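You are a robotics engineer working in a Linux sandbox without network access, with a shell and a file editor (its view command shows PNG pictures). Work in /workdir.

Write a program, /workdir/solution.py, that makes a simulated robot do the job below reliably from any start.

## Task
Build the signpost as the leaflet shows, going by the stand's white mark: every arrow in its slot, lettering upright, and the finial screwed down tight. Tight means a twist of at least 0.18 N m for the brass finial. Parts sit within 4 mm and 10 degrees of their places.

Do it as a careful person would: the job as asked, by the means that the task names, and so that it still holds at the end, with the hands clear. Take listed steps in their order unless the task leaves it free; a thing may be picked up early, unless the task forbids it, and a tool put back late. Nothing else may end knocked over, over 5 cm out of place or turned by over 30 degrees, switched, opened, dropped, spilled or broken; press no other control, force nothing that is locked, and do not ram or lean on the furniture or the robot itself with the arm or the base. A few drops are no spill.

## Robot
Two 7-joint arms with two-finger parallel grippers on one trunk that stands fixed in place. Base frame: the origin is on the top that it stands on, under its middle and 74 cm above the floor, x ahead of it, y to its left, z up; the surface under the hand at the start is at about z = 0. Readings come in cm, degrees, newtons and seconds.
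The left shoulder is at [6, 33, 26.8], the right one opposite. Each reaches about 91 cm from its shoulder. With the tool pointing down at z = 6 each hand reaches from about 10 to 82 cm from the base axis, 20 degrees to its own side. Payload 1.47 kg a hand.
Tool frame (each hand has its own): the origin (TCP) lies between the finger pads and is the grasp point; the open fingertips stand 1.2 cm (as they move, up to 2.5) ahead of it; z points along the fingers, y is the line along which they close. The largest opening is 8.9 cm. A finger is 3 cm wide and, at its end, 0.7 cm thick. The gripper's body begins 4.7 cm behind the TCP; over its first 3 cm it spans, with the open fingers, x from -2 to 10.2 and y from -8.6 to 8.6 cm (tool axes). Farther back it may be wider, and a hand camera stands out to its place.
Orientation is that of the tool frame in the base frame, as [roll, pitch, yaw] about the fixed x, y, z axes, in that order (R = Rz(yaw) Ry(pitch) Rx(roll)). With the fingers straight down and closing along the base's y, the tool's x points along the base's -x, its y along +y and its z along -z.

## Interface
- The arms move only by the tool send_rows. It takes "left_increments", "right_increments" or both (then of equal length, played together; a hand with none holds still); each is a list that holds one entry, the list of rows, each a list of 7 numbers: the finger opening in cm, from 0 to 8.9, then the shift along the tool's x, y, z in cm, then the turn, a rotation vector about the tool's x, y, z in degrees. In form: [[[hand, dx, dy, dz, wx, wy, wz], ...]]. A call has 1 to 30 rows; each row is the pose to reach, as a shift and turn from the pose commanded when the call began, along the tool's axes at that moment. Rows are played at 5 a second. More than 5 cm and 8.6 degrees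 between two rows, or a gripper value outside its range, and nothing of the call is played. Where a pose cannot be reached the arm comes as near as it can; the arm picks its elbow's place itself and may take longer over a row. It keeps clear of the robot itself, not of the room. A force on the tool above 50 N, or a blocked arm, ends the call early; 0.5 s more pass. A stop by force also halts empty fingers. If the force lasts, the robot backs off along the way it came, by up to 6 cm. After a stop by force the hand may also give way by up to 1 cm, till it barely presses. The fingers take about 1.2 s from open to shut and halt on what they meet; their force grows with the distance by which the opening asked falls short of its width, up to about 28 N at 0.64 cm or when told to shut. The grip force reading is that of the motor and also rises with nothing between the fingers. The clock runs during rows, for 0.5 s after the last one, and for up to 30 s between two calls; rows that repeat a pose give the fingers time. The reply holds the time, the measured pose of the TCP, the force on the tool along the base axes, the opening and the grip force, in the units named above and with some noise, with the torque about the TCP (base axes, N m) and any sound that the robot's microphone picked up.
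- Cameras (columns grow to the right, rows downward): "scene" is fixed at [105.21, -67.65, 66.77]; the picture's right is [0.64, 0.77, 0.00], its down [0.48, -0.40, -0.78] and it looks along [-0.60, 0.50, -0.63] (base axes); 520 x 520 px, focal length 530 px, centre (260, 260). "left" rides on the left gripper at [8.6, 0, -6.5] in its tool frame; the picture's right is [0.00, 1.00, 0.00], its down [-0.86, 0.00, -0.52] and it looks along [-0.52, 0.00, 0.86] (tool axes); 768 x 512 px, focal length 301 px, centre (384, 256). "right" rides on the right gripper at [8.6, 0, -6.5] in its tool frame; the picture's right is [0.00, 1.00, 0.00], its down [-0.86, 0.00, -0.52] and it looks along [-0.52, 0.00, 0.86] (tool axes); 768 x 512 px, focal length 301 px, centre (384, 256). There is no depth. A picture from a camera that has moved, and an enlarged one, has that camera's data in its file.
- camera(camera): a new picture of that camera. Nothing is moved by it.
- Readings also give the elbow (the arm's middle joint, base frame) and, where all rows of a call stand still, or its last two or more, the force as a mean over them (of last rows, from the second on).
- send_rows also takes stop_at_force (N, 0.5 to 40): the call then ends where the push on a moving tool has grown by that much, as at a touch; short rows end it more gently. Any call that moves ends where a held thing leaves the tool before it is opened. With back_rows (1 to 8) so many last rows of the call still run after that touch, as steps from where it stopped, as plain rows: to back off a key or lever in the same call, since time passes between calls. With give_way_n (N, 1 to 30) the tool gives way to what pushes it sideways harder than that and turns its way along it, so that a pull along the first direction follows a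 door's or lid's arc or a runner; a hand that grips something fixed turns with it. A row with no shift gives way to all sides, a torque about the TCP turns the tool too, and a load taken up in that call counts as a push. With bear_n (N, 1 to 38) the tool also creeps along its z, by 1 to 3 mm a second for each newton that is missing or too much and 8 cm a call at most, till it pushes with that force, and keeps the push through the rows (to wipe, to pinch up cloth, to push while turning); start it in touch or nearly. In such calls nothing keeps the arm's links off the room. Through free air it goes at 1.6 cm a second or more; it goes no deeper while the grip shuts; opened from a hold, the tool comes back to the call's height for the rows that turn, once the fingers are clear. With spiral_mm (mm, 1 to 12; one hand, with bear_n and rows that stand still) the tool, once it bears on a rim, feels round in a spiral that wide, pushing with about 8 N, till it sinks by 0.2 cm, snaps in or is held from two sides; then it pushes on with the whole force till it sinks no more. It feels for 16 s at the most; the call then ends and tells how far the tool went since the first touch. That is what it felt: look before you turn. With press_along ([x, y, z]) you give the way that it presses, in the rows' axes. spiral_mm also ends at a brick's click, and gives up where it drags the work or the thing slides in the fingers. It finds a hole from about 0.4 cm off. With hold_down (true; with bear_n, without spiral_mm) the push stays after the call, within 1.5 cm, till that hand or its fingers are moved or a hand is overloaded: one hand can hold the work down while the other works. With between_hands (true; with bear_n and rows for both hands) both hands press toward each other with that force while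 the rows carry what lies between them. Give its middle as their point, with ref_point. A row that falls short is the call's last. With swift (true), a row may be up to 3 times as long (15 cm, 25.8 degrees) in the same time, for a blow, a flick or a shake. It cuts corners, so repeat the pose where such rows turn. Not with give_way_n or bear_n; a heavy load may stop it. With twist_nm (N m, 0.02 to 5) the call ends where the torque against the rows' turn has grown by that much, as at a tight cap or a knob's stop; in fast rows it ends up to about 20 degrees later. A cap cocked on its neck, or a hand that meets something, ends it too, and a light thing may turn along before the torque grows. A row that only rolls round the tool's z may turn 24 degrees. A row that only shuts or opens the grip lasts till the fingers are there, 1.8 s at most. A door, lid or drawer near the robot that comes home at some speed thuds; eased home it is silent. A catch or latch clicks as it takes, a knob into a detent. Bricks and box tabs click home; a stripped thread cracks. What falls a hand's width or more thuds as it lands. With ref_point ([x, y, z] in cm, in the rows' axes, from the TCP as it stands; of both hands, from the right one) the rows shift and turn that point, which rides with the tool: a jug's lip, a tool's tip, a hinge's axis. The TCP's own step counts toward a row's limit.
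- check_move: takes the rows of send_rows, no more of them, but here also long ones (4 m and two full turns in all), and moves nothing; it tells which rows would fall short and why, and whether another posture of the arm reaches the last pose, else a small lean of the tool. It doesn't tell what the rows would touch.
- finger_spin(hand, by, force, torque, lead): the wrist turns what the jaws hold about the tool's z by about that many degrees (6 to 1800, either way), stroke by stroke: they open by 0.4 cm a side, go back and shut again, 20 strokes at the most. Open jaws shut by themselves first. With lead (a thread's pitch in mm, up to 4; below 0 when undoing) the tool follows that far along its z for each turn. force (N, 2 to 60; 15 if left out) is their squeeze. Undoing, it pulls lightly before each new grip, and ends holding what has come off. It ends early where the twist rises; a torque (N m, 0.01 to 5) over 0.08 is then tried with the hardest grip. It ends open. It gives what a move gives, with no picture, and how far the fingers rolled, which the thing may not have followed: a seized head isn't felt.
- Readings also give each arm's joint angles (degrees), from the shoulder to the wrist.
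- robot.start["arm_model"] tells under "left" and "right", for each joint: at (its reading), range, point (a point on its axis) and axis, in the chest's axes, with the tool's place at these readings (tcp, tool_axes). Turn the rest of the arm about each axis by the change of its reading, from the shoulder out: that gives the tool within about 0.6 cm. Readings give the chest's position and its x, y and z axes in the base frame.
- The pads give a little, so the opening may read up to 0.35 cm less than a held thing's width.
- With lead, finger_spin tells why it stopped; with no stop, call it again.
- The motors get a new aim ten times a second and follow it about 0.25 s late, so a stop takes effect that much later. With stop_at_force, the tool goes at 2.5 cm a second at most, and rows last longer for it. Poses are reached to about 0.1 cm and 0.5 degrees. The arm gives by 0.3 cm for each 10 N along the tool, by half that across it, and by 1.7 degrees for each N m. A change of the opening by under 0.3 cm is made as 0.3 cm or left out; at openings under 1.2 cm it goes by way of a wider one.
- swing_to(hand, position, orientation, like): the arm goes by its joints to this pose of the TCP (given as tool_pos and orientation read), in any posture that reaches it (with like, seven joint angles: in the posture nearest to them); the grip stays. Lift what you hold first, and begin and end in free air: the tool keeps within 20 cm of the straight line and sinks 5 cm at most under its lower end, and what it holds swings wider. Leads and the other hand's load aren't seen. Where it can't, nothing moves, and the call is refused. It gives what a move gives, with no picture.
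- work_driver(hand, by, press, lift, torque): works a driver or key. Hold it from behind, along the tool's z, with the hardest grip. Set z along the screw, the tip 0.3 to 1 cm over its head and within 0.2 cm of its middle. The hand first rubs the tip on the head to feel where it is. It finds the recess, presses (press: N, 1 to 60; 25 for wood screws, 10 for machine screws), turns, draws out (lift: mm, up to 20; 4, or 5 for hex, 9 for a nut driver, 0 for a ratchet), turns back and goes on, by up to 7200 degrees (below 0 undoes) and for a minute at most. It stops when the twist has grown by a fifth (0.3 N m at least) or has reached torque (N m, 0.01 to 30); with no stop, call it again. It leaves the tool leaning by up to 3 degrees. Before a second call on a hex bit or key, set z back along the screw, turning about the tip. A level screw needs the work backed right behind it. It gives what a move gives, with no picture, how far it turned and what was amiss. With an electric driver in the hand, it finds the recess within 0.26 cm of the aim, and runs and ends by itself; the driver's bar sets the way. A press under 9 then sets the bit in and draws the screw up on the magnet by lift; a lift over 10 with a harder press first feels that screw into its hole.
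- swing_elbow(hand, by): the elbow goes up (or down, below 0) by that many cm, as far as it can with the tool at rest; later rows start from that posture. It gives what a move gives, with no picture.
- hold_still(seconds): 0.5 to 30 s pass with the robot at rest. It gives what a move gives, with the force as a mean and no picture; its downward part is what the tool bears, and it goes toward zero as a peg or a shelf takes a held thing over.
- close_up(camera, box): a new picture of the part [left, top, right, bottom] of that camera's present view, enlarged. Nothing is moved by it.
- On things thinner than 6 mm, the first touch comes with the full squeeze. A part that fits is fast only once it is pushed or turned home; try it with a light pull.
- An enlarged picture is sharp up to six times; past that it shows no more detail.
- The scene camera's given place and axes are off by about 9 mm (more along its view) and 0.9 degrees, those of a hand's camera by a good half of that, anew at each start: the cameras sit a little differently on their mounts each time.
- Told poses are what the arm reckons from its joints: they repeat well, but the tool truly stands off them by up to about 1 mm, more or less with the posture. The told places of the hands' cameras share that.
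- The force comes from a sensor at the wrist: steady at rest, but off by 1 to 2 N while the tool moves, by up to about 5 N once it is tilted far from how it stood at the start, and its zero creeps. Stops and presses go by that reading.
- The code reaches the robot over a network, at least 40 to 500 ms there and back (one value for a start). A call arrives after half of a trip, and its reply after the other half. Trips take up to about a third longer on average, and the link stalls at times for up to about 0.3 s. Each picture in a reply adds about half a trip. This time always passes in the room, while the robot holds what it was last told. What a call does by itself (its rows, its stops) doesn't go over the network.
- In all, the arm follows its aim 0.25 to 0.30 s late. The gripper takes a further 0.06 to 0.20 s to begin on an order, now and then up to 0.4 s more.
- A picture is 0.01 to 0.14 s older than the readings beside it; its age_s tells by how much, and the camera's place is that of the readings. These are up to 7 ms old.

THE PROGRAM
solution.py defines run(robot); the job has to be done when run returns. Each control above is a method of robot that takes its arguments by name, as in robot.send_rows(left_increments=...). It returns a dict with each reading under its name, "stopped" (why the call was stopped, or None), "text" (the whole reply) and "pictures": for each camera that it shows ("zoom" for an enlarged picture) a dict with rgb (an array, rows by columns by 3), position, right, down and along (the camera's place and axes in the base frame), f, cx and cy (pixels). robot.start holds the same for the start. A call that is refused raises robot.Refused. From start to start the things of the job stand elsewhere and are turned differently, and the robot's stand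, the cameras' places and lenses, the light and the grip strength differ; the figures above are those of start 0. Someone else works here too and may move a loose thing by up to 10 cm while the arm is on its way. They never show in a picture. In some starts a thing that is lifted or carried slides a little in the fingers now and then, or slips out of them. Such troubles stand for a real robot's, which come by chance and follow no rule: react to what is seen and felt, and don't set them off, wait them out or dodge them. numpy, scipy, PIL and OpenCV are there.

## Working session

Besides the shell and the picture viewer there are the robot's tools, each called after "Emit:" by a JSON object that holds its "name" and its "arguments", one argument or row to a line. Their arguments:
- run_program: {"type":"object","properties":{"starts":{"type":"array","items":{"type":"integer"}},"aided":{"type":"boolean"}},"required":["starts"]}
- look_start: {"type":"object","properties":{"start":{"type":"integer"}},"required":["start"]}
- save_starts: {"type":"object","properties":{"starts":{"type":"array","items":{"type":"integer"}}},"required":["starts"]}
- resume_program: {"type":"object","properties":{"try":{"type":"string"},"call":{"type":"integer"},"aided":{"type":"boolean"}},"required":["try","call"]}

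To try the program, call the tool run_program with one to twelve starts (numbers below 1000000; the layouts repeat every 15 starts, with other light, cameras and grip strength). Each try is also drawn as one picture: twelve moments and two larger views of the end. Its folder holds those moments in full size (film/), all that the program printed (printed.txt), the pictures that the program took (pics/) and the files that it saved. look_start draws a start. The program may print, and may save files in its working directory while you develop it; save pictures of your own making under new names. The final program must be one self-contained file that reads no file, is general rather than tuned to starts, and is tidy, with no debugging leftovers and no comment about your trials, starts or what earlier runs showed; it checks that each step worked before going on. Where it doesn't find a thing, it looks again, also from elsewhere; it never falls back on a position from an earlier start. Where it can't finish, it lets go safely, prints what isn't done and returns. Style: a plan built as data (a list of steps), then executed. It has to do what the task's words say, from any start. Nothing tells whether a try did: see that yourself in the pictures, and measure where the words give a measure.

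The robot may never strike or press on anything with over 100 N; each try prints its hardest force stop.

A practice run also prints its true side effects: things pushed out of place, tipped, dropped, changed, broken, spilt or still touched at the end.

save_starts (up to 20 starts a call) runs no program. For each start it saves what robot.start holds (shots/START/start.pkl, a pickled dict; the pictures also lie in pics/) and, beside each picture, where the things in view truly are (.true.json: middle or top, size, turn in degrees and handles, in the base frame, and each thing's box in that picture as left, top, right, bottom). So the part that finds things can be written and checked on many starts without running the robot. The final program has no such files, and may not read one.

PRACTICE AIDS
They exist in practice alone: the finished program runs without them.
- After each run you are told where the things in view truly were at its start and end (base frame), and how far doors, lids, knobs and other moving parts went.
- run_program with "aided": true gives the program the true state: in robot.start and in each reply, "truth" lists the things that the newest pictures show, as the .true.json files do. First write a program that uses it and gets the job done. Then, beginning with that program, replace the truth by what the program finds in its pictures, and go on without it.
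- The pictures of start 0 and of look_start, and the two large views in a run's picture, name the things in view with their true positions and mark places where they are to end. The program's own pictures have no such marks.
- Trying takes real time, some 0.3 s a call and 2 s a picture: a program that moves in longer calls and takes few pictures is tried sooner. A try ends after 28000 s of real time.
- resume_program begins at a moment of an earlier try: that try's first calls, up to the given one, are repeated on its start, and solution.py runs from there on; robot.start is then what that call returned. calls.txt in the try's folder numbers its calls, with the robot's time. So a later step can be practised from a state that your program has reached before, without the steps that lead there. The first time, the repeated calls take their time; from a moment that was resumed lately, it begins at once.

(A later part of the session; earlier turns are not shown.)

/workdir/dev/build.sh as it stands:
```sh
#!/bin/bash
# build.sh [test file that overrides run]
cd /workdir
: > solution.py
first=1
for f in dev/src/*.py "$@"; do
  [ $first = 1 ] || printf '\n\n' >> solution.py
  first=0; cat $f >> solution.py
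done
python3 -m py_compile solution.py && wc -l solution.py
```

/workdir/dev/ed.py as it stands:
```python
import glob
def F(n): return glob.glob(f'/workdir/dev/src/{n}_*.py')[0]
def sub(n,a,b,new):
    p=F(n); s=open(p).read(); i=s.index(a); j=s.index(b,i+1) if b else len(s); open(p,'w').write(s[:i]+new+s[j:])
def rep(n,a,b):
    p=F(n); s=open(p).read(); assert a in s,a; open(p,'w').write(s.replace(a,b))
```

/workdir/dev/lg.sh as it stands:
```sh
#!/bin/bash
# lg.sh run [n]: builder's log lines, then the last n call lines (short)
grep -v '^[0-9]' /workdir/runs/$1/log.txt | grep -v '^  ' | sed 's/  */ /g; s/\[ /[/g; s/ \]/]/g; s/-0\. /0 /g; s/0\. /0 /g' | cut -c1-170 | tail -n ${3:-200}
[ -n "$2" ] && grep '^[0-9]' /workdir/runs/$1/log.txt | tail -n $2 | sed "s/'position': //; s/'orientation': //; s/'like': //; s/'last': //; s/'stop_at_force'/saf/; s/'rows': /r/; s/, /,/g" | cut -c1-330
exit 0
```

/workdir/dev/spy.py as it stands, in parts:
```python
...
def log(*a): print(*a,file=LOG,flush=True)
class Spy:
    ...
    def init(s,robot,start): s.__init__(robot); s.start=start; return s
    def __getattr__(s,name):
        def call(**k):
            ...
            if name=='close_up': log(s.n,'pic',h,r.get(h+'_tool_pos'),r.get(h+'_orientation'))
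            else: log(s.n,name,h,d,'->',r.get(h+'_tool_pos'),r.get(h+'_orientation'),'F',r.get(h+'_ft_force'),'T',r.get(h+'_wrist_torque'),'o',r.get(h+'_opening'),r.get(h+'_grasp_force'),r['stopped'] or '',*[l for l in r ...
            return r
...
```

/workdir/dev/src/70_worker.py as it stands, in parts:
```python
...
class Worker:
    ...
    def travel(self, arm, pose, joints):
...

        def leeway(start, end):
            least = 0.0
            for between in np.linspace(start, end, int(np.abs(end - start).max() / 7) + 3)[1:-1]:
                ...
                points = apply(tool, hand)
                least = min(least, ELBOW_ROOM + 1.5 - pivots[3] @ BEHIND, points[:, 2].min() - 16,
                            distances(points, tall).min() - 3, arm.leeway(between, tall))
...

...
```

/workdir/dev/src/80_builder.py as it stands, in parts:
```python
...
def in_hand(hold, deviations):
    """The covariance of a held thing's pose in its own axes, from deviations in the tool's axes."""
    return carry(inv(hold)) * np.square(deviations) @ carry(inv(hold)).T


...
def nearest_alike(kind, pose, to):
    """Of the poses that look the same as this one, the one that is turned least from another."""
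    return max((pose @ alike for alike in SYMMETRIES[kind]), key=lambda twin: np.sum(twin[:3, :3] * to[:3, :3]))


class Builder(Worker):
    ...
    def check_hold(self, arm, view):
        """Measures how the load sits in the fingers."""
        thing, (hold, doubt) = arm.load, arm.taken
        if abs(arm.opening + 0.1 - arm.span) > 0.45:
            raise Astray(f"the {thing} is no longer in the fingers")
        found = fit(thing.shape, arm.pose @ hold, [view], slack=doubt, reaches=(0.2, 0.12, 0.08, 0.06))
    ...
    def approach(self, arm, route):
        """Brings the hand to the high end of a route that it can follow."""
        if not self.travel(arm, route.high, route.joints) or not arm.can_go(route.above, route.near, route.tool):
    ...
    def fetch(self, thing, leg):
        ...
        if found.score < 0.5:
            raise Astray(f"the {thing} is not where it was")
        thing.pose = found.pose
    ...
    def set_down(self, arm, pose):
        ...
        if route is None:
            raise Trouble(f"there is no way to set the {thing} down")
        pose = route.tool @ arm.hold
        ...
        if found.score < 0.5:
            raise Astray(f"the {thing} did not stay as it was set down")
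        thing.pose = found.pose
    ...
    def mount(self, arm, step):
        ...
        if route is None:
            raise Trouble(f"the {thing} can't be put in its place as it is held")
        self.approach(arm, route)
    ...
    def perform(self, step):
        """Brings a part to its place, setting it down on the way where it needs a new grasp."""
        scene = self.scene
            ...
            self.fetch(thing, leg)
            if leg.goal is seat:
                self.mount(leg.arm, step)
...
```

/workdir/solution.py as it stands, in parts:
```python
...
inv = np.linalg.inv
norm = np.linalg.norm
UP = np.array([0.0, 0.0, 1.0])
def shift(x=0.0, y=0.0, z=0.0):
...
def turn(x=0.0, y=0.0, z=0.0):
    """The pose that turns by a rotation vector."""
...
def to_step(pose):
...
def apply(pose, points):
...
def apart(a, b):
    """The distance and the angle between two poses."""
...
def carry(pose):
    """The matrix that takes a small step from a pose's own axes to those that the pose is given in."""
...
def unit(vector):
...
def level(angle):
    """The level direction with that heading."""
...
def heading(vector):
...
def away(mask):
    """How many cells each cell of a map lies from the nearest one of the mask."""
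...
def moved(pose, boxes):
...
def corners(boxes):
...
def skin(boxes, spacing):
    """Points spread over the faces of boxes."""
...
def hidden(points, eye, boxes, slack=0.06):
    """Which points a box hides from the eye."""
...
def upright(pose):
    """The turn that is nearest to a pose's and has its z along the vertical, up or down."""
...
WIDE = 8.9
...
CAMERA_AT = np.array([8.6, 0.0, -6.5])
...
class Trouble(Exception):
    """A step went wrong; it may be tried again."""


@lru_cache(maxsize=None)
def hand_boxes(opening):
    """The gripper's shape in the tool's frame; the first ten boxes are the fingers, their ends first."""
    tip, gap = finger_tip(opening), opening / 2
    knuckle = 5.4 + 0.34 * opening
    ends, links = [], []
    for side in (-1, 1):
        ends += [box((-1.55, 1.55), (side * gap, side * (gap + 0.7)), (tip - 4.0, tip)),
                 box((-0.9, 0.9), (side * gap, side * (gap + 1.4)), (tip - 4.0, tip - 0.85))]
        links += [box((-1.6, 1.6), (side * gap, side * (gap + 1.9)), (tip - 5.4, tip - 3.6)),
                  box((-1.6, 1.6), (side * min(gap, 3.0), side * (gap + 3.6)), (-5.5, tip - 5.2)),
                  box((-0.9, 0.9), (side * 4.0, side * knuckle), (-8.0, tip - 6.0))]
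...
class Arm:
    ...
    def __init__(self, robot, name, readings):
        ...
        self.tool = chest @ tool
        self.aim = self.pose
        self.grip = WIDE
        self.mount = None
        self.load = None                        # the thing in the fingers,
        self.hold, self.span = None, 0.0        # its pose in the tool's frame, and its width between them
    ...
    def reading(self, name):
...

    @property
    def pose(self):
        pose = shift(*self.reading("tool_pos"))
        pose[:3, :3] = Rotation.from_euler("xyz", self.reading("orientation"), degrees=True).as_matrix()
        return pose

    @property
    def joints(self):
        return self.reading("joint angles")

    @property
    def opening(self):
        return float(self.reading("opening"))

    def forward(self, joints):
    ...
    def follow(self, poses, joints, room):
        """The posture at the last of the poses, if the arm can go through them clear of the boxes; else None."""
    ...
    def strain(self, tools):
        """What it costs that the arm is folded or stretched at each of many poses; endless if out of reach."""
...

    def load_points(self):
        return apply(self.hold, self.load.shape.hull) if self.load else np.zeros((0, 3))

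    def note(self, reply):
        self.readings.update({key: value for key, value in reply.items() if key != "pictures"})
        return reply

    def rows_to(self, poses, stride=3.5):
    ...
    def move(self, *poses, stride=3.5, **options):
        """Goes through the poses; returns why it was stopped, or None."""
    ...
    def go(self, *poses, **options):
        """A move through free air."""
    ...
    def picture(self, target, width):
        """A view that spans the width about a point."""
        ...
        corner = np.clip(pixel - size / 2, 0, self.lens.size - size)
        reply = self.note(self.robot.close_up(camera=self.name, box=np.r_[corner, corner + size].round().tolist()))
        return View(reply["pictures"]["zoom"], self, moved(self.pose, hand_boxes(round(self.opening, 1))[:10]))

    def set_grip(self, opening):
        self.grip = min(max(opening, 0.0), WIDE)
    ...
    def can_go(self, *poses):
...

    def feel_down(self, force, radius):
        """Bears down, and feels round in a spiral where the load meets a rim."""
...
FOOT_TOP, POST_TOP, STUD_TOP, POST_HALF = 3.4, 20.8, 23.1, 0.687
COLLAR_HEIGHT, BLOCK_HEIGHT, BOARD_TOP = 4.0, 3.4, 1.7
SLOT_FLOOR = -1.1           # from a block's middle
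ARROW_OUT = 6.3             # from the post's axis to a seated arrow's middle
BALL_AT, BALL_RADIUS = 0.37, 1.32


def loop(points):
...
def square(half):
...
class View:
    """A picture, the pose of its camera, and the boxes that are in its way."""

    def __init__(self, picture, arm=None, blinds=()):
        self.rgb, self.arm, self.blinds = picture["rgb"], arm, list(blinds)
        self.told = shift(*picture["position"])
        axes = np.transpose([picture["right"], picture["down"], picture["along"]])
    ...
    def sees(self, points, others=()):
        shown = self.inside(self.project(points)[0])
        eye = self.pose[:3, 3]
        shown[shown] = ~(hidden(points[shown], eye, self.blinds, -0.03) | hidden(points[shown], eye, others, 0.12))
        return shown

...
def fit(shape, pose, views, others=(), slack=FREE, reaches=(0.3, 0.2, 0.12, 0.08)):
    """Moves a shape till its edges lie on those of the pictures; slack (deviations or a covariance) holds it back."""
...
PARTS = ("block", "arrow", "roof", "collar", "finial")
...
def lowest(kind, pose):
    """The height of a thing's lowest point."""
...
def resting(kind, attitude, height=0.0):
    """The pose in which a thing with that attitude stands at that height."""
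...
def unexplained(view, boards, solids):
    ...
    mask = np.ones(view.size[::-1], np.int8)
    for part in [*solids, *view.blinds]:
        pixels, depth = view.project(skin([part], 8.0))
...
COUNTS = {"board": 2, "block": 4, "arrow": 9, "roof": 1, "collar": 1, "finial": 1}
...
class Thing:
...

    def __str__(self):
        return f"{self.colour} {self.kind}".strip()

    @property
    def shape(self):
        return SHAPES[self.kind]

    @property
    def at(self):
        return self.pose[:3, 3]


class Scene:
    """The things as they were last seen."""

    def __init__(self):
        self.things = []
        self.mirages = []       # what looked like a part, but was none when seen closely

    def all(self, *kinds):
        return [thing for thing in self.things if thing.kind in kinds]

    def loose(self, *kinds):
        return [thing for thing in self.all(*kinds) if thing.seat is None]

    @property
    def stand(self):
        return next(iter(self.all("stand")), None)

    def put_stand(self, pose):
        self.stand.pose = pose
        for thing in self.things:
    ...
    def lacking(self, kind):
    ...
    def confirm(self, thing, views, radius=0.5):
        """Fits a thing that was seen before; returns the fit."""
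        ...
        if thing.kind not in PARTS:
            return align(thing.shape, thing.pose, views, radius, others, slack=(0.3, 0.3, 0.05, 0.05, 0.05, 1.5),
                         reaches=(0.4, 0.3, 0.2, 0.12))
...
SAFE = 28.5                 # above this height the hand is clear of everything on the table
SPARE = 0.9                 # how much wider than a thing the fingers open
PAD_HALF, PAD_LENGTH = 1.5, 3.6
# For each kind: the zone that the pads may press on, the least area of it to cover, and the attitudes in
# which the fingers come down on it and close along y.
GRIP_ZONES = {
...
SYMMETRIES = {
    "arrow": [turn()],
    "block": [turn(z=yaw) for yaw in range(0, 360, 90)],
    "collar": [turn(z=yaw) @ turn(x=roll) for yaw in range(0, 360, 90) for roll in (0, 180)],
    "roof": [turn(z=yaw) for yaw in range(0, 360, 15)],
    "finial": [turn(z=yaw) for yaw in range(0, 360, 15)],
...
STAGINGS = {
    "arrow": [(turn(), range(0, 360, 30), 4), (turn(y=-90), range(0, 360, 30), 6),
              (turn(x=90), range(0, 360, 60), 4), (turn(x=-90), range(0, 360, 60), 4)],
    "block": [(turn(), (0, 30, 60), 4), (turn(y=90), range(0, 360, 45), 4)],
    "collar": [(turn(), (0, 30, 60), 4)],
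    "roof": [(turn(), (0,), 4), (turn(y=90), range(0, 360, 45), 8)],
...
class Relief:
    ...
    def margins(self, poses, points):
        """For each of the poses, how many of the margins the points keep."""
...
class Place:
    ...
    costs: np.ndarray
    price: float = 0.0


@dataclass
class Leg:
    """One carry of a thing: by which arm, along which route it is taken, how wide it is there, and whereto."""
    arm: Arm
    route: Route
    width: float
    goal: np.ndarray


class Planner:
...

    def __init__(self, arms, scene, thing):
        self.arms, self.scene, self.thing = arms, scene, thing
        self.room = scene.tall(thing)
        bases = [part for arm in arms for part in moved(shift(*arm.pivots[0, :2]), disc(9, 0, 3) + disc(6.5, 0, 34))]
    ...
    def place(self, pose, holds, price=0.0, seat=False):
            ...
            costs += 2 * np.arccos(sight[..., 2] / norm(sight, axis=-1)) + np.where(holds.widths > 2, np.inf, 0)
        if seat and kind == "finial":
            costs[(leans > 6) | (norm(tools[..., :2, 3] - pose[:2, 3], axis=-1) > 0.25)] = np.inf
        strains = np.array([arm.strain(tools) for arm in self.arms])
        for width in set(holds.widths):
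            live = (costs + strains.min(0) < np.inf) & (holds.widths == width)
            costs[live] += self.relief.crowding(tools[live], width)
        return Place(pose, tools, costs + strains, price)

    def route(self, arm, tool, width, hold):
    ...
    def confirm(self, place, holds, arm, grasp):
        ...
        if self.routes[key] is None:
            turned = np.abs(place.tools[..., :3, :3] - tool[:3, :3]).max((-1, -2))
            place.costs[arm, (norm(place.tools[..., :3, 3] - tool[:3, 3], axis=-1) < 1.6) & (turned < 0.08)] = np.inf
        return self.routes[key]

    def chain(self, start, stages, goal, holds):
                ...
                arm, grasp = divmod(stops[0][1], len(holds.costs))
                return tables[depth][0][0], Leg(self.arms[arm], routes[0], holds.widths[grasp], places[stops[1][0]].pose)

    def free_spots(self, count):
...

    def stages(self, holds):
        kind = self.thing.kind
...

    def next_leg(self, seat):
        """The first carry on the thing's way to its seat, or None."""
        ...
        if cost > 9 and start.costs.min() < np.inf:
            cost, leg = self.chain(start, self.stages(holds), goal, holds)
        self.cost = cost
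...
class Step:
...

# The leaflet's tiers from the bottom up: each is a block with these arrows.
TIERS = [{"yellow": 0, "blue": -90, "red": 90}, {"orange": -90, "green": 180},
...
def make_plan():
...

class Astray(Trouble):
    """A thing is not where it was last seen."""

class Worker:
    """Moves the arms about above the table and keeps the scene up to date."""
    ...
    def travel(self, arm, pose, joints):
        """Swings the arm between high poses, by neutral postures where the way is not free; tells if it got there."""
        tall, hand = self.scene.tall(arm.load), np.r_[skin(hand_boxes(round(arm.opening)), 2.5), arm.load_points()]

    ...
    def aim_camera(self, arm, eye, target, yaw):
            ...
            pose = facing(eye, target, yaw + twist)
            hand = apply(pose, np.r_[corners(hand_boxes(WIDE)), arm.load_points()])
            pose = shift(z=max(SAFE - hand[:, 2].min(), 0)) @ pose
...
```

```bash
cd /workdir
python3 - <<'EOF'
import sys; sys.path.insert(0,'dev')
from ed import *
sub(20,'''        reply = self.note(self.robot.close_up(''','    def set_grip','''        reply = self.robot.close_up(camera=self.name, box=np.r_[corner, corner + size].round().tolist())
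        view = View(reply["pictures"]["zoom"], self)
        self.pose = view.told @ inv(self.lens.told)
        view.blinds = moved(self.pose, hand_boxes(round(self.opening, 1))[:10])
        view.load = moved(self.pose @ self.hold, self.load.shape.bulk) if self.load else []
        return view

''')
sub(20,'''    @property
    def pose(self):''','''    @property
    def joints''','''    def told_pose(self):
        pose = shift(*self.reading("tool_pos"))
        pose[:3, :3] = Rotation.from_euler("xyz", self.reading("orientation"), degrees=True).as_matrix()
        return pose

''')
rep(20,"        self.aim = self.pose\n        self.grip = WIDE\n        self.mount = None\n","""        self.pose = self.aim = self.told_pose() # where the tool is, and where it was last sent
        self.grip = WIDE
        self.mount = None                       # how the camera sits off its told place, once that is measured
        self.route = None                       # the way by which the hand last went down
""")
rep(20,'''key != "pictures"})
        return reply''','''key != "pictures"})
        self.pose = self.told_pose()
        return reply''')
sub(20,"    def load_points(","    def note(",'''    @property
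    def load_pose(self):
        return self.pose @ self.hold

    @property
    def grips_load(self):
        return abs(self.opening - self.span) < 0.35

    def outline(self):
        """The corners of the hand and its load, in the tool's frame."""
        load = moved(self.hold, self.load.shape.bulk) if self.load else []
        return corners(hand_boxes(round(self.opening, 1)) + load)

''')
rep(20,'''    def feel_down(self''','''    def spin(self, angle, torque):
        """Screws what is between the fingers; returns why that was stopped, or None."""
        reply = self.note(self.robot.finger_spin(hand=self.name, by=angle, force=20, torque=torque,
                                                 lead=10 * PITCH * np.sign(angle)))
        self.aim, self.grip = self.pose, self.opening
        return reply["stopped"]

    def feel_down(self''')
rep(30,"BALL_AT, BALL_RADIUS = 0.37, 1.32\n","BALL_AT, BALL_RADIUS = 0.37, 1.32\nPITCH = 0.1                 # of the stud's thread\n")
rep(40,'''    """A picture, the pose of its camera, and the boxes that are in its way."""

    def __init__(self, picture, arm=None, blinds=()):
        self.rgb, self.arm, self.blinds = picture["rgb"], arm, list(blinds)
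''','''    """A picture, the pose of its camera, and the boxes that are in its way: the fingers and their load."""

    def __init__(self, picture, arm=None):
        self.rgb, self.arm, self.blinds, self.load = picture["rgb"], arm, [], []
''')
rep(40,'''        eye = self.pose[:3, 3]
        shown[shown] = ~(hidden(points[shown], eye, self.blinds, -0.03) | hidden(points[shown], eye, others, 0.12))
''','''        for boxes, slack in ((self.blinds + self.load, -0.03), (others, 0.12)):
            shown[shown] = ~hidden(points[shown], self.pose[:3, 3], boxes, slack)
''')
rep(45,"[*solids, *view.blinds]","[*solids, *view.blinds, *view.load]")
rep(50,"slack=(0.3, 0.3, 0.05, 0.05, 0.05, 1.5)","slack=(0.3, 0.3, 0.05, 0.05, 0.05, 0.5)")
rep(70,"np.r_[skin(hand_boxes(round(arm.opening)), 2.5), arm.load_points()]","np.r_[skin(hand_boxes(round(arm.opening)), 2.5), arm.outline()]")
rep(70,"np.r_[corners(hand_boxes(WIDE)), arm.load_points()]","arm.outline()")
# planner: barred poses, roll for the finial
rep(60,'''    def __init__(self, arms, scene, thing):
        self.arms, self.scene, self.thing = arms, scene, thing
''','''    def __init__(self, arms, scene, thing, barred):
        self.arms, self.scene, self.thing, self.barred = arms, scene, thing, barred
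''')
rep(60,'''    price: float = 0.0

''','''    price: float = 0.0

    def strike(self, arm, tool):
        """Rules out the poses of an arm's tool that are like this one."""
        turned = np.abs(self.tools[..., :3, :3] - tool[:3, :3]).max((-1, -2))
        self.costs[arm, (norm(self.tools[..., :3, 3] - tool[:3, 3], axis=-1) < 1.6) & (turned < 0.08)] = np.inf

''')
sub(60,"            turned = np.abs(place.tools","        return self.routes[key]","            place.strike(arm, tool)\n")
rep(60,'''        if seat and kind == "finial":
            costs[(leans > 6) | (norm(tools[..., :2, 3] - pose[:2, 3], axis=-1) > 0.25)] = np.inf
        strains = np.array([arm.strain(tools) for arm in self.arms])
''','''        strains = np.array([arm.strain(tools) for arm in self.arms])
        if seat and kind == "finial":
            costs[(leans > 6) | (norm(tools[..., :2, 3] - pose[:2, 3], axis=-1) > 0.25)] = np.inf
            strains += [2 - 2 * tools[..., :3, 0] @ level(heading(pose[:3, 3] - arm.pivots[1]) + WOUND_BACK)
                        for arm in self.arms]
''')
rep(60,"        return Place(pose, tools, costs + strains, price)\n","""        place = Place(pose, tools, costs + strains, price)
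        for arm, tool in self.barred:
            place.strike(self.arms.index(arm), tool)
        return place
""")
rep(60,"PAD_HALF, PAD_LENGTH = 1.5, 3.6\n","PAD_HALF, PAD_LENGTH = 1.5, 3.6\nWOUND_BACK = 105            # how far the wrist is turned back before it starts the finial on its thread\n")
EOF
cat > dev/src/80_handler.py <<'EOF'
# ---------------------------------------------------------------- taking parts up and setting them down

GUARD = {"stop_at_force": 7}                        # among the things, every move ends at a touch
FEEL = {"stop_at_force": 3, "stride": 0.12}         # a slow move that is meant to touch
HOVER = 0.5                                         # how far above its place a part is lined up
# How far a part may move in the tool's frame as the fingers shut on it, and when it slides between them.
SHUTTING = (0.01, 0.08, 0.01, 0.4, 0.1, 0.4)
SLIDING = (0.4, 0.01, 0.4, 0.1, 6.0, 0.1)


def in_hand(hold, deviations):
    """The covariance of a held thing's pose in its own axes, from deviations in the tool's axes."""
    return carry(inv(hold)) * np.square(deviations) @ carry(inv(hold)).T


class Handler(Worker):
    """Grasps, carries and releases parts, and checks each of these."""

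    def __init__(self, robot):
        super().__init__(robot)
        self.barred = []        # the arms and tool poses that have failed

    def planner(self, thing):
        return Planner(self.arms, self.scene, thing, self.barred)

    def check_scene(self, view):
        """Makes sure that the things in a view are still where they were."""
        scene = self.scene
        for thing in scene.loose("stand", *PARTS):
            if thing is not view.arm.load:
                found = scene.confirm(thing, [view], 0.8 if thing is scene.stand else 0.3)
                if found.count > 50 and found.score < 0.55:
                    log("LOW", thing, thing.at, round(found.score, 2), found.count)
                if found.count > 50 and found.score < 0.4:
                    raise Astray(f"the {thing} is not where it was")
                if thing is scene.stand and found.count > 80 and found.score > 0.65:
                    log("stand", round(found.score, 2), found.count, to_step(inv(thing.pose) @ found.pose))
                    scene.put_stand(found.pose)

    def check_hold(self, arm, view=None):
        """Measures how the load sits in the fingers."""
        thing, (hold, doubt) = arm.load, arm.taken
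        if not arm.grips_load:
            raise Astray(f"the {thing} is no longer in the fingers")
        view = view or arm.picture(arm.load_pose[:3, 3], 13)
        view.load = []
        found = fit(thing.shape, arm.pose @ hold, [view], slack=doubt, reaches=(0.2, 0.12, 0.08, 0.06))
        slack, reaches = doubt + in_hand(hold, SLIDING), (0.4, 0.25, 0.15, 0.1, 0.06)
        slid = fit(thing.shape, arm.pose @ hold, [view], slack=slack, reaches=reaches)
        for x, z, tilt in itertools.product((0, -0.6, 0.6), (0, 0.5, -0.5, 1.0), (0, -12, 12)):
            if max(found.score, slid.score) > 0.68:
                break
            start = arm.pose @ shift(x, 0, z + 1) @ turn(y=tilt) @ shift(z=-1) @ hold
            other = fit(thing.shape, start, [view], slack=slack, reaches=reaches)
            slid = other if other.score > slid.score + 0.03 else slid
        log("hold", thing, round(found.score, 2), found.count, to_step(inv(arm.pose) @ found.pose @ inv(hold)),
            "loose", round(slid.score, 2), to_step(inv(arm.pose) @ slid.pose @ inv(hold)))
        if slid.score > found.score + 0.12:
            log("SLID")
            found = slid
            arm.taken = inv(arm.pose) @ found.pose, found.doubt + in_hand(hold, SHUTTING)
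        arm.hold = inv(arm.pose) @ found.pose
        view.load = moved(found.pose, thing.shape.bulk)

    def approach(self, arm, route):
        """Brings the hand to the high end of a route that it can follow."""
        if not self.travel(arm, route.high, route.joints) or not arm.can_go(route.above, route.near, route.tool):
            self.barred.append((arm, route.tool))
            raise Unreachable(f"the {arm.name} arm can't get to {route.tool[:3, 3].round()}")
        arm.route = route

    def rise(self, arm):
        """Draws the hand straight up, and on into the free air by the way that it came."""
        low = apply(arm.aim, arm.outline())[:, 2].min()
        if low < SAFE - 1 and arm.route is None:
            arm.go(shift(z=SAFE - low) @ arm.aim, **GUARD)
        elif low < SAFE - 1:
            arm.go(shift(z=max(arm.route.above[2, 3] - arm.aim[2, 3], 0)) @ arm.aim, arm.route.high, **GUARD)
        arm.route = None

    def fetch(self, thing, leg):
        """Takes a part up, after a last close look at it."""
        arm, route = leg.arm, leg.route
        grasp = inv(thing.pose) @ route.tool
        arm.set_grip(WIDE)
        self.approach(arm, route)
        views = [arm.picture(thing.at, 60)]
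        self.check_scene(views[0])
        arm.set_grip(leg.width + SPARE)
        self.barred.append((arm, route.tool))
        arm.go(route.above, **GUARD)
        views.append(arm.picture(thing.at, 16))
        found = self.scene.confirm(thing, views)
        log("sight", thing, round(found.score, 2), found.count, to_step(inv(thing.pose) @ found.pose))
        if found.score < 0.5:
            raise Astray(f"the {thing} is not where it was")
        thing.pose = found.pose
        tool = thing.pose @ grasp
        near = tool @ inv(route.tool) @ route.near
        arm.go(near, tool, **GUARD)
        arm.set_grip(0)
        arm.hold, arm.span = inv(arm.pose) @ thing.pose, leg.width
        log("grip", arm.opening, leg.width, arm.reading("grasp_force"))
        if not arm.grips_load:
            arm.set_grip(leg.width + SPARE)
            raise Astray(f"the fingers missed the {thing}")
        self.barred.pop()
        arm.load, arm.taken = thing, (arm.hold, found.doubt + in_hand(arm.hold, SHUTTING))
        arm.go(near, route.above, route.high, stride=2)
        self.check_hold(arm)

    def let_go(self, arm):
        """Opens the fingers, draws the hand up, and returns the fit of the part as it has come to rest."""
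        thing, thing.pose = arm.load, arm.load_pose
        arm.set_grip(arm.span + SPARE)
        arm.load = None
        arm.go(shift(z=arm.route.above[2, 3] - arm.aim[2, 3]) @ arm.aim, **GUARD)
        found = self.scene.confirm(thing, [arm.picture(thing.at, 16)], 0.3)
        log("left", thing, round(found.score, 2), found.count, to_step(inv(thing.pose) @ found.pose))
        self.rise(arm)
        return found

    def set_down(self, arm, poses):
        """Sets the load down on the table or a board, in the best of the poses."""
        thing = arm.load
        route = self.planner(thing).way_down(arm, poses)
        if route is None:
            raise Trouble(f"there is no way to set the {thing} down")
        pose = route.tool @ arm.hold
        self.approach(arm, route)
        self.check_scene(arm.picture(pose[:3, 3], 60))
        arm.go(route.above, route.near, **GUARD)
        self.check_hold(arm)
        arm.go(shift(z=HOVER) @ pose @ inv(arm.hold), **GUARD)
        if not arm.move(shift(z=-HOVER - 0.6) @ arm.aim, **FEEL):
            raise Astray(f"the {thing} finds nothing to stand on")
        found = self.let_go(arm)
        if found.score < 0.5:
            raise Astray(f"the {thing} did not stay as it was set down")
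        thing.pose = found.pose

    def put_aside(self, arm):
        self.set_down(arm, [pose for pose, _ in self.planner(arm.load).stagings()])
EOF
rm dev/src/80_builder.py
cat > dev/src/85_builder.py <<'EOF'
# ---------------------------------------------------------------- building the signpost

TIGHT = 0.18                # the least twist (N m) of a tight finial,
FIRM = 0.27                 # and the twist that it is turned to
ATTEMPTS = 7                # for each step


def nearest_alike(kind, pose, to):
    """Of the poses that look the same as this one, the one that is turned least from another."""
    return max((pose @ alike for alike in SYMMETRIES[kind]), key=lambda twin: np.sum(twin[:3, :3] * to[:3, :3]))


def about(point, turning):
    """The pose that makes a turn about a point."""
    return shift(*point) @ turning @ shift(*-point)


class Builder(Handler):
    """Puts the parts in their places, step by step."""

    def sighting_poses(self, arm, planner, over, socket):
        """Two poses beside the one over the socket, from which the camera sees the socket well."""
        points = np.r_[skin(hand_boxes(arm.span), 0.8), apply(arm.hold, skin(arm.load.shape.bulk, 0.5))]
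        blinds = hand_boxes(arm.span)[:10] + moved(arm.hold, arm.load.shape.bulk)
        sight, counts = unit(apply(over, CAMERA_AT) - apply(socket.pose, socket.shape.hull).mean(0)), {}
        for way in range(0, 360, 30):
            path = np.array([shift(*share * 4.5 * level(way)) @ over for share in np.linspace(0, 1, 6)])
            if planner.relief.margins(path, points).min() > 1:
                counts[way] = len(arm.lens.outline(socket.shape, inv(path[-1]) @ socket.pose, blinds)[0])

        def merit(ways):
            return min(map(counts.get, ways)) * norm(np.cross(level(ways[0]) - level(ways[1]), sight)) ** 0.5

        ways = max(itertools.combinations(counts, 2), key=merit, default=counts)
        return [shift(*4.5 * level(way)) @ over for way in ways]

    def sight(self, arm, opening):
        """A view of an opening and the load, which also tells how the load sits."""
        middle = arm.load_pose[:3, 3]
        view = arm.picture(0.7 * opening + 0.3 * middle, 11 + 1.2 * norm(middle - opening))
        self.check_hold(arm, view)
        return view

    def find_seat(self, arm, step, socket, views):
        """Fits the post's tip, or the block that takes an arrow; returns the load's place by it."""
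        stand, slotted = self.scene.stand, step.kind == "arrow"
        others = self.scene.blinds(socket.pose, arm.load, socket, stand) + moved(stand.pose, stand.shape.solids) * slotted
        found = fit(socket.shape, socket.pose, views, others, (0.2, 0.2, 0.04, 0.1, 0.1, 2 if slotted else 0.2),
                    (0.25, 0.15, 0.1, 0.06))
        log("socket", round(found.score, 2), found.count, to_step(inv(socket.pose) @ found.pose))
        if found.score < 0.45:
            raise Astray("the stand is not where it was")
        frame = nearest_alike("block", found.pose, stand.pose) @ shift(z=-step.block_height * slotted)
        seat = nearest_alike(step.kind, frame @ step.seat, arm.load_pose)
        return shift(*seat[:3, 3]) @ upright(seat)

    def line_up(self, arm, step):
        """Brings the load just over its opening, and looks at that from both sides; returns the socket and views."""
        thing, scene, planner = arm.load, self.scene, self.planner(arm.load)
        route = planner.way_down(arm, [scene.stand.pose @ step.seat])
        if route is None:
            raise Stuck(f"the {thing} can't be put in its place as it is held")
        seat = inv(scene.stand.pose) @ route.tool @ arm.hold
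        self.approach(arm, route)
        self.check_hold(arm)
        self.check_scene(arm.picture(scene.stand.at + 10 * UP, 45))
        socket, seat = Thing("tip", scene.stand.pose), scene.stand.pose @ seat
        if step.kind == "arrow":
            socket = min(scene.all("block"), key=lambda block: norm(block.at - scene.stand.at - step.height * UP))
        over = shift(z=step.entry + (3.3 if step.kind in ("collar", "block") else 1.5)) @ seat @ inv(arm.hold)
        arm.go(over, **GUARD)
        views = []
        for pose in self.sighting_poses(arm, planner, over, socket):
            arm.go(over, pose)
            views.append(self.sight(arm, apply(seat, step.lead) + step.entry * UP))
        arm.go(over)
        return socket, views

    def touch_down(self, arm, step, socket, views):
        """Lowers the load from over its opening to just below it; returns its place, and whether it met anything."""
        seat = self.find_seat(arm, step, socket, views)
        arm.go(shift(z=step.entry + 2 * HOVER) @ seat @ inv(arm.hold), stride=1, **GUARD)
        views.append(self.sight(arm, apply(arm.load_pose, step.lead)))
        seat = self.find_seat(arm, step, socket, views)
        arm.go(shift(z=step.entry + HOVER) @ seat @ inv(arm.hold), stride=0.5, **GUARD)
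        met = arm.move(shift(z=-HOVER - 0.6) @ arm.aim, **FEEL)
        if met:
            log("RIM", to_step(inv(shift(z=step.entry) @ seat) @ arm.load_pose), arm.reading("ft_force"))
        return seat, bool(met)

    def insert(self, arm, step):
        """Slides the load down the post, or into its slot, till it rests in its place."""
        socket, views = self.line_up(arm, step)
        seat, met = self.touch_down(arm, step, socket, views)
        if met:
            seat, met = self.touch_down(arm, step, socket, views)
        for _ in range(3):
            if met:
                arm.feel_down(5, 2.5)
                self.check_hold(arm)
                log("FELT", to_step(inv(seat) @ arm.load_pose), arm.reading("ft_force"))
            left = arm.load_pose[2, 3] - seat[2, 3]
            if left > step.entry - 0.6:
                break
            if left > 0.25 and (left < HOVER or not arm.move(shift(z=HOVER - left) @ arm.aim, **GUARD)):
                arm.move(shift(z=-HOVER - 0.4) @ arm.aim, **FEEL)
            log("SEATED", to_step(inv(seat) @ arm.load_pose), arm.reading("ft_force"))
            met = arm.load_pose[2, 3] - seat[2, 3] > 0.25
            if not met:
                return
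        raise Stuck(f"the {arm.load} won't go into its place")

    def start_thread(self, arm, step):
        """Gives the finial its first turn on the stud, and tries it with a light pull."""
        socket, views = self.line_up(arm, step)
        seat, met = self.touch_down(arm, step, socket, views)
        if met:
            start, room = arm.aim, min(arm.limits[6, 1] - 15 - arm.joints[6], 260)
            arm.move(*[shift(z=-0.06 - PITCH * angle / 360) @ about(arm.load_pose[:3, 3], turn(z=-angle)) @ start
                       for angle in np.linspace(0, room, 38)])
            log("TURNED", room, to_step(inv(seat) @ arm.load_pose), arm.reading("ft_force"))
            low = arm.aim
            if arm.move(shift(z=0.5) @ low, **FEEL):
                log("PULLED", to_step(inv(seat) @ arm.load_pose), arm.reading("ft_force"))
                return arm.go(low)
        raise Stuck("the finial doesn't take the thread")

    def twist(self, arm):
        """Turns the finial with the hardest grip; returns the twist that it bears."""
        def torque():
            return arm.reading("wrist_torque")[2]

        zero = np.mean([arm.set_grip(arm.grip) or torque() for _ in range(5)])
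        start, twists = arm.aim, []
        arm.set_grip(0)
        while len(twists) < 14 and np.mean([0, 0, *twists][-2:]) < FIRM:
            arm.move(arm.aim @ turn(z=1.5))
            twists.append(torque() - zero)
        arm.set_grip(arm.span + SPARE)
        arm.go(start)
        log("TWISTS", np.array(twists))
        return max(np.mean(twists[-2:]) * (len(twists) < 14), np.mean(twists[-8:]))

    def screw(self, arm, step):
        """Screws the finial down and tight."""
        self.start_thread(arm, step)
        for _ in range(6):
            stopped = arm.spin(1000, FIRM)
            log("SPUN", stopped, arm.load_pose[2, 3], arm.reading("ft_force"))
            if stopped or arm.load_pose[2, 3] < step.height - 0.2:
                break
        twist = self.twist(arm)
        print(f"the finial bears a twist of {twist:.2f} N m")

    def mount(self, arm, step):
        """Puts the load in its place on the stand, and sees that it sits there."""
        thing = arm.load
        (self.screw if step.kind == "finial" else self.insert)(arm, step)
        thing.seat = step.seat
        found = self.let_go(arm)
        if not self.accept(step, thing, found) and not self.find_seated(step, thing):
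            raise Astray(f"the {thing} is not in its place")

    def accept(self, step, thing, found):
        """Counts a part as mounted if its fit shows it in its place."""
        stand = self.scene.stand.pose
        seat = nearest_alike(step.kind, stand @ step.seat, found.pose)
        distance, angle = apart(seat, found.pose)
        log("accept", round(found.score, 2), round(distance, 2), round(angle, 1))
        if found.score < 0.55 or distance > 0.38 or angle > 9:
            return False
        thing.pose = shift(*found.pose[:2, 3], seat[2, 3]) @ upright(found.pose)
        thing.seat = inv(stand) @ thing.pose
        return True

    def find_seated(self, step, thing):
        """Looks whether a part that has left the fingers is in its place; if not, it counts as lost."""
        thing.pose, thing.seat = self.scene.stand.pose @ step.seat, step.seat
        self.scene.things.remove(thing)
        self.ready(self.right)
        if not self.accept(step, thing, self.scene.confirm(thing, self.close_views(thing, []), 0.3)):
            return False
        self.scene.things.append(thing)
        return True

    def next_leg(self, step):
        """The part for a step, and its next carry."""
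        scene = self.scene
        things = [thing for thing in scene.loose(step.kind) if thing.colour == step.colour]
        if not things:
            raise Astray(f"no {step.name} is to be seen")
        for thing in sorted(things, key=lambda thing: norm(thing.at - scene.stand.at)):
            planner = self.planner(thing)
            leg = planner.next_leg(scene.stand.pose @ step.seat)
            log("====", step, thing.at, planner.cost, leg and leg.arm.name)
            if leg:
                return thing, leg
        raise Astray(f"there is no way to take hold of the {step.name}")

    def is_done(self, step):
        return any(thing.seat is not None and norm(thing.seat[:3, 3] - step.seat[:3, 3]) < 1
                   for thing in self.scene.all(step.kind))

    def perform(self, step):
        """Brings a part to its place, setting it down on the way where it needs a new grasp."""
        for arm in self.arms:
            if arm.load:
                self.ready(arm)
                self.mount(arm, step)
        for _ in range(5):
            if self.is_done(step):
                return
            thing, leg = self.next_leg(step)
            self.ready(leg.arm)
            self.fetch(thing, leg)
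            if leg.stage is None:
                self.mount(leg.arm, step)
            else:
                self.set_down(leg.arm, [leg.stage])
        raise Trouble(f"the {step.name} is getting no nearer to its place")

    def recover(self, step, trouble):
        """Gets the hands clear after a trouble, and the scene up to date."""
        for arm in self.arms:
            lost = arm.load if arm.load and not arm.grips_load else None
            if lost:
                arm.load = None
            self.rise(arm)
            if lost:
                self.find_seated(step, lost)
        if not isinstance(trouble, (Unreachable, Stuck)):
            self.survey()
        for arm in self.arms:
            if arm.load and isinstance(trouble, Stuck):
                self.ready(arm)
                self.put_aside(arm)

    def achieve(self, step, trouble=None):
        """Performs a step, and tries again where something goes wrong; tells whether it is done."""
        for _ in range(ATTEMPTS):
            try:
                if trouble:
                    self.recover(step, trouble)
                self.perform(step)
                return True
            except Trouble as new:
                trouble = new
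                print(f"{step}: {trouble}")
                log("TROUBLE", step, trouble)
        return False

    def finish(self):
        """Sets down what is still held, and takes the hands away."""
        for arm in self.arms:
            try:
                self.rise(arm)
                if arm.load and arm.grips_load:
                    self.ready(arm)
                    self.put_aside(arm)
                self.park(arm)
            except Trouble as trouble:
                print(trouble)
EOF
cat > dev/src/90_run.py <<'EOF'
def run(robot):
    builder, plan = Builder(robot), make_plan()
    trouble = Astray("nothing has been seen yet")
    while plan and builder.achieve(plan[0], trouble):
        plan, trouble = plan[1:], None
    builder.finish()
    for step in plan:
        print(f"not done: {step}")
EOF
python3 - <<'EOF'
import sys; sys.path.insert(0,'/workdir/dev')
from ed import *
sub(70,"class Astray(","class Worker","")
rep(20,'''    """A step went wrong; it may be tried again."""
''','''    """A step went wrong; it may be tried again."""


class Astray(Trouble):
    """A thing is not where it was last seen."""


class Unreachable(Trouble):
    """An arm can't go the way that was planned."""


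class Stuck(Trouble):
    """A part needs a new grasp to get into its place."""
''')
sub(65,"    def __str__","# The leaflet",'''    def __str__(self):
        return f"{self.name} at {self.height:.1f} cm"

    @property
    def name(self):
        return f"{self.colour} {self.kind}".strip()

    @property
    def seat(self):
        """The part's pose in the stand's frame."""
        return turn(z=self.way) @ shift(ARROW_OUT * (self.kind == "arrow"), 0, self.height)

    @property
    def lead(self):
        """The point of the part that goes in first, in its own frame."""
        return np.array([-4.5 * (self.kind == "arrow"), 0, lowest(self.kind, turn())])

    @property
    def entry(self):
        """How far above its seat the part enters its slot or meets what goes through it."""
        if self.kind == "arrow":
            return BLOCK_HEIGHT / 2 - SLOT_FLOOR
        return (STUD_TOP if self.kind in ("roof", "finial") else POST_TOP) - self.height - self.lead[2]

    @property
    def block_height(self):
        """For an arrow, the height of its block's middle."""
        return self.height + self.lead[2] - SLOT_FLOOR


''')
rep(60,'''    """One carry of a thing: by which arm, along which route it is taken, how wide it is there, and whereto."""''','''    """One carry of a thing: by which arm and route it is taken, how wide it is there, and where it is set down."""''')
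rep(60,"    goal: np.ndarray\n","    stage: np.ndarray           # None if it goes to its seat\n")
rep(60,'''                return tables[depth][0][0], Leg(self.arms[arm], routes[0], holds.widths[grasp], places[stops[1][0]].pose)''','''                stage = places[stops[1][0]].pose if depth else None
                return tables[depth][0][0], Leg(self.arms[arm], routes[0], holds.widths[grasp], stage)''')
sub(60,"    def stages(","    def next_leg",'''    def stagings(self):
        """The poses in which the thing may be set down, each with its price."""
        kind = self.thing.kind
        return [(shift(*spot) @ turn(z=yaw) @ resting(kind, attitude), price + 0.2 * rank)
                for rank, spot in enumerate(self.free_spots(2))
                for attitude, yaws, price in STAGINGS[kind] for yaw in yaws]

''')
rep(60,"self.chain(start, self.stages(holds), goal, holds)","self.chain(start, [self.place(pose, holds, price) for pose, price in self.stagings()], goal, holds)")
s=open('/workdir/dev/t_plan.py').read().replace("leg.goal is seat","leg.stage is None").replace("leg.goal","leg.stage"); open('/workdir/dev/t_plan.py','w').write(s)
EOF
cat > dev/t_build.py <<'EOF'
import traceback,os
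def dump(w,name,robot):
    pickle.dump(dict(things=[vars(t) for t in w.scene.things],mounts=[a.mount for a in w.arms],n=robot.n,grips=[a.grip for a in w.arms]),open(name+'.pkl','wb'))
    log('#### saved',name,'after call',robot.n)
def restore(w,path):
    d=pickle.load(open(path,'rb')); w.scene.things=[Thing(**t) for t in d['things']]; w.right.robot.n=d['n']
    for a,m in zip(w.arms,d['mounts']): a.mount=m
    for a,m in zip(w.arms,d.get('grips',())): a.grip=m
def run(robot):
    robot=Spy(robot); first=0; res=open('/workdir/dev/resume.txt').read().split(); trouble=None
    if 'arm_model' not in robot.start or robot.start['clock']>1:
        R=dict(pickle.load(open(f"/workdir/shots/{int(res[0].split('start')[1])%15}/start.pkl",'rb'))); w=Builder(Spy.__new__(Spy).init(robot,R)); w.right.readings.update({k:v for k,v in robot.start.items() if k not in('pictures','arm_model')})
        for a in w.arms: a.aim=a.pose=a.told_pose(); a.robot=robot
        first=int(res[1]); restore(w,f'/workdir/runs/{res[0]}/s{first}.pkl')
    else: w=Builder(robot); trouble=Astray('start')
    sv=w.survey
    def survey(): sv(); dump(w,f'v{robot.n}',robot); log('SURVEY lacks',{k:w.scene.lacking(k) for k in COUNTS if w.scene.lacking(k)},'mirages',[(m.kind,m.at) for m in w.scene.mirages])
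    w.survey=survey
    try:
        for k,step in list(enumerate(make_plan()))[first:]:
            if not w.achieve(step,trouble): print('NOT DONE',step); break
            dump(w,f's{k+1}',robot); trouble=None
        w.finish()
    except Exception: log(traceback.format_exc()); print(traceback.format_exc()[-400:])
EOF
dev/build.sh dev/spy.py dev/t_build.py && python3 -m pyflakes solution.py 2>/dev/null | head; cd /workdir && time python3 dev/t_plan.py 014_start0 014_start1 014_start2 014_start3 014_start4 014_start6 014_start7; python3 -c "
import pickle
for s in range(15):
    d=pickle.load(open(f'shots/{s}/start.pkl','rb')); print(s,d['left_tool_pos'],d['right_tool_pos'])"
```

```text
2173 solution.py
## 014_start0
collar [ 62.3 -22.4   3.7] | r c5.2 lean38 1s
purple [ 77.8 -26.5   0.6] | r c15.5 lean-37 7s to[ 52.3 -35.7   6.5]/90 | r c3.3 lean30 0s
finial [14.6 -1.7  3. ] | r c9.9 lean8 2s to[26.5  8.2  3.4]/0 | r c0.1 lean-0 1s
## 014_start1
finial [12.6  0.7  3.3] | r c4.3 lean15 2s to[25.1  8.8  3.4]/0 | r c0.0 lean-0 1s
## 014_start2
white [ 54.9 -47.8   0.6] NO WAY 0s
finial [3.9 6.4 1.2] NO WAY 0s
## 014_start3
purple [ 79.4 -31.9   0.6] NO WAY 6s
finial [15.  -2.9  2.9] | r c7.2 lean16 2s to[24.1 12.9  3.4]/0 | r c0.0 lean-0 1s
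## 014_start4
finial [1.3 7.7 1.2] NO WAY 2s
## 014_start6
yellow [ 8.9 12.4  2.9] | r c7.3 lean7 7s to[ 30.7 -20.4   1.3]/0 | r c1.9 lean-38 0s
red [16.1 19.9  3. ] | r c7.4 lean-0 6s to[25.6 14.8  3. ]/0 | r c3.0 lean-23 0s
roof [10.7 -7.1  0.7] NO WAY 1s
finial [5.2 8.4 3.4] | r c4.6 lean30 2s to[ 51.7 -27.3   3.4]/0 | r c0.0 lean-0 1s
## 014_start7
white [ 54.2 -48.9   0.6] NO WAY 0s
finial [15.1 -3.1  2.8] | r c7.4 lean15 2s to[25.4  8.7  3.4]/0 | r c0.0 lean-0 1s
0 [46.31, 0.15, 28.36] [37.2, -27.52, 31.32]
1 [46.25, 1.08, 29.42] [48.04, -43.38, 27.44]
2 [52.97, 2.93, 28.75] [38.15, -41.36, 33.38]
3 [38.59, 6.74, 29.4] [40.53, -38.47, 31.03]
4 [38.94, 4.36, 31.76] [41.63, -33.4, 30.28]
5 [39.07, 3.08, 28.05] [41.48, -33.61, 27.87]
6 [52.75, 8.38, 36.08] [39.82, -23.58, 33.64]
7 [38.95, 3.83, 32.56] [43.72, -46.87, 28.66]
8 [46.29, -0.58, 33.68] [47.08, -41.28, 27.68]
9 [39.03, 3.09, 33.13] [34.6, -30.71, 34.11]
10 [46.14, 3.58, 23.59] [36.21, -28.88, 34.6]
11 [46.18, 2.28, 36.41] [35.38, -36.51, 32.09]
12 [38.82, 5.21, 33.18] [44.15, -45.17, 30.04]
13 [46.28, 0.11, 25.66] [45.07, -44.99, 32.7]
14 [45.59, 7.94, 26.27] [46.94, -36.86, 29.51]
real	1m19.310s
user	1m18.221s
sys	0m0.948s
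```

```bash
cd /workdir && python3 - <<'EOF'
import sys; sys.path.insert(0,'/workdir/dev')
from ed import *
rep(80,'''        if low < SAFE - 1 and arm.route is None:
            arm.go(shift(z=SAFE - low) @ arm.aim, **GUARD)
        elif low < SAFE - 1:
''','''        if not self.scene.stand and low < SAFE + 9:
            arm.go(shift(z=SAFE + 10 - low) @ arm.aim, **GUARD)
        elif arm.route and low < SAFE - 1:
''')
rep(70,"points[:, 2].min() - 16,","points[:, 2].min() - floor,")
rep(70,'''
        def leeway(start, end):''','''        floor = 22 if self.scene.all("leaflet") else SAFE

        def leeway(start, end):''')
EOF
dev/build.sh dev/spy.py dev/t_build.py
```

```text
2174 solution.py
```

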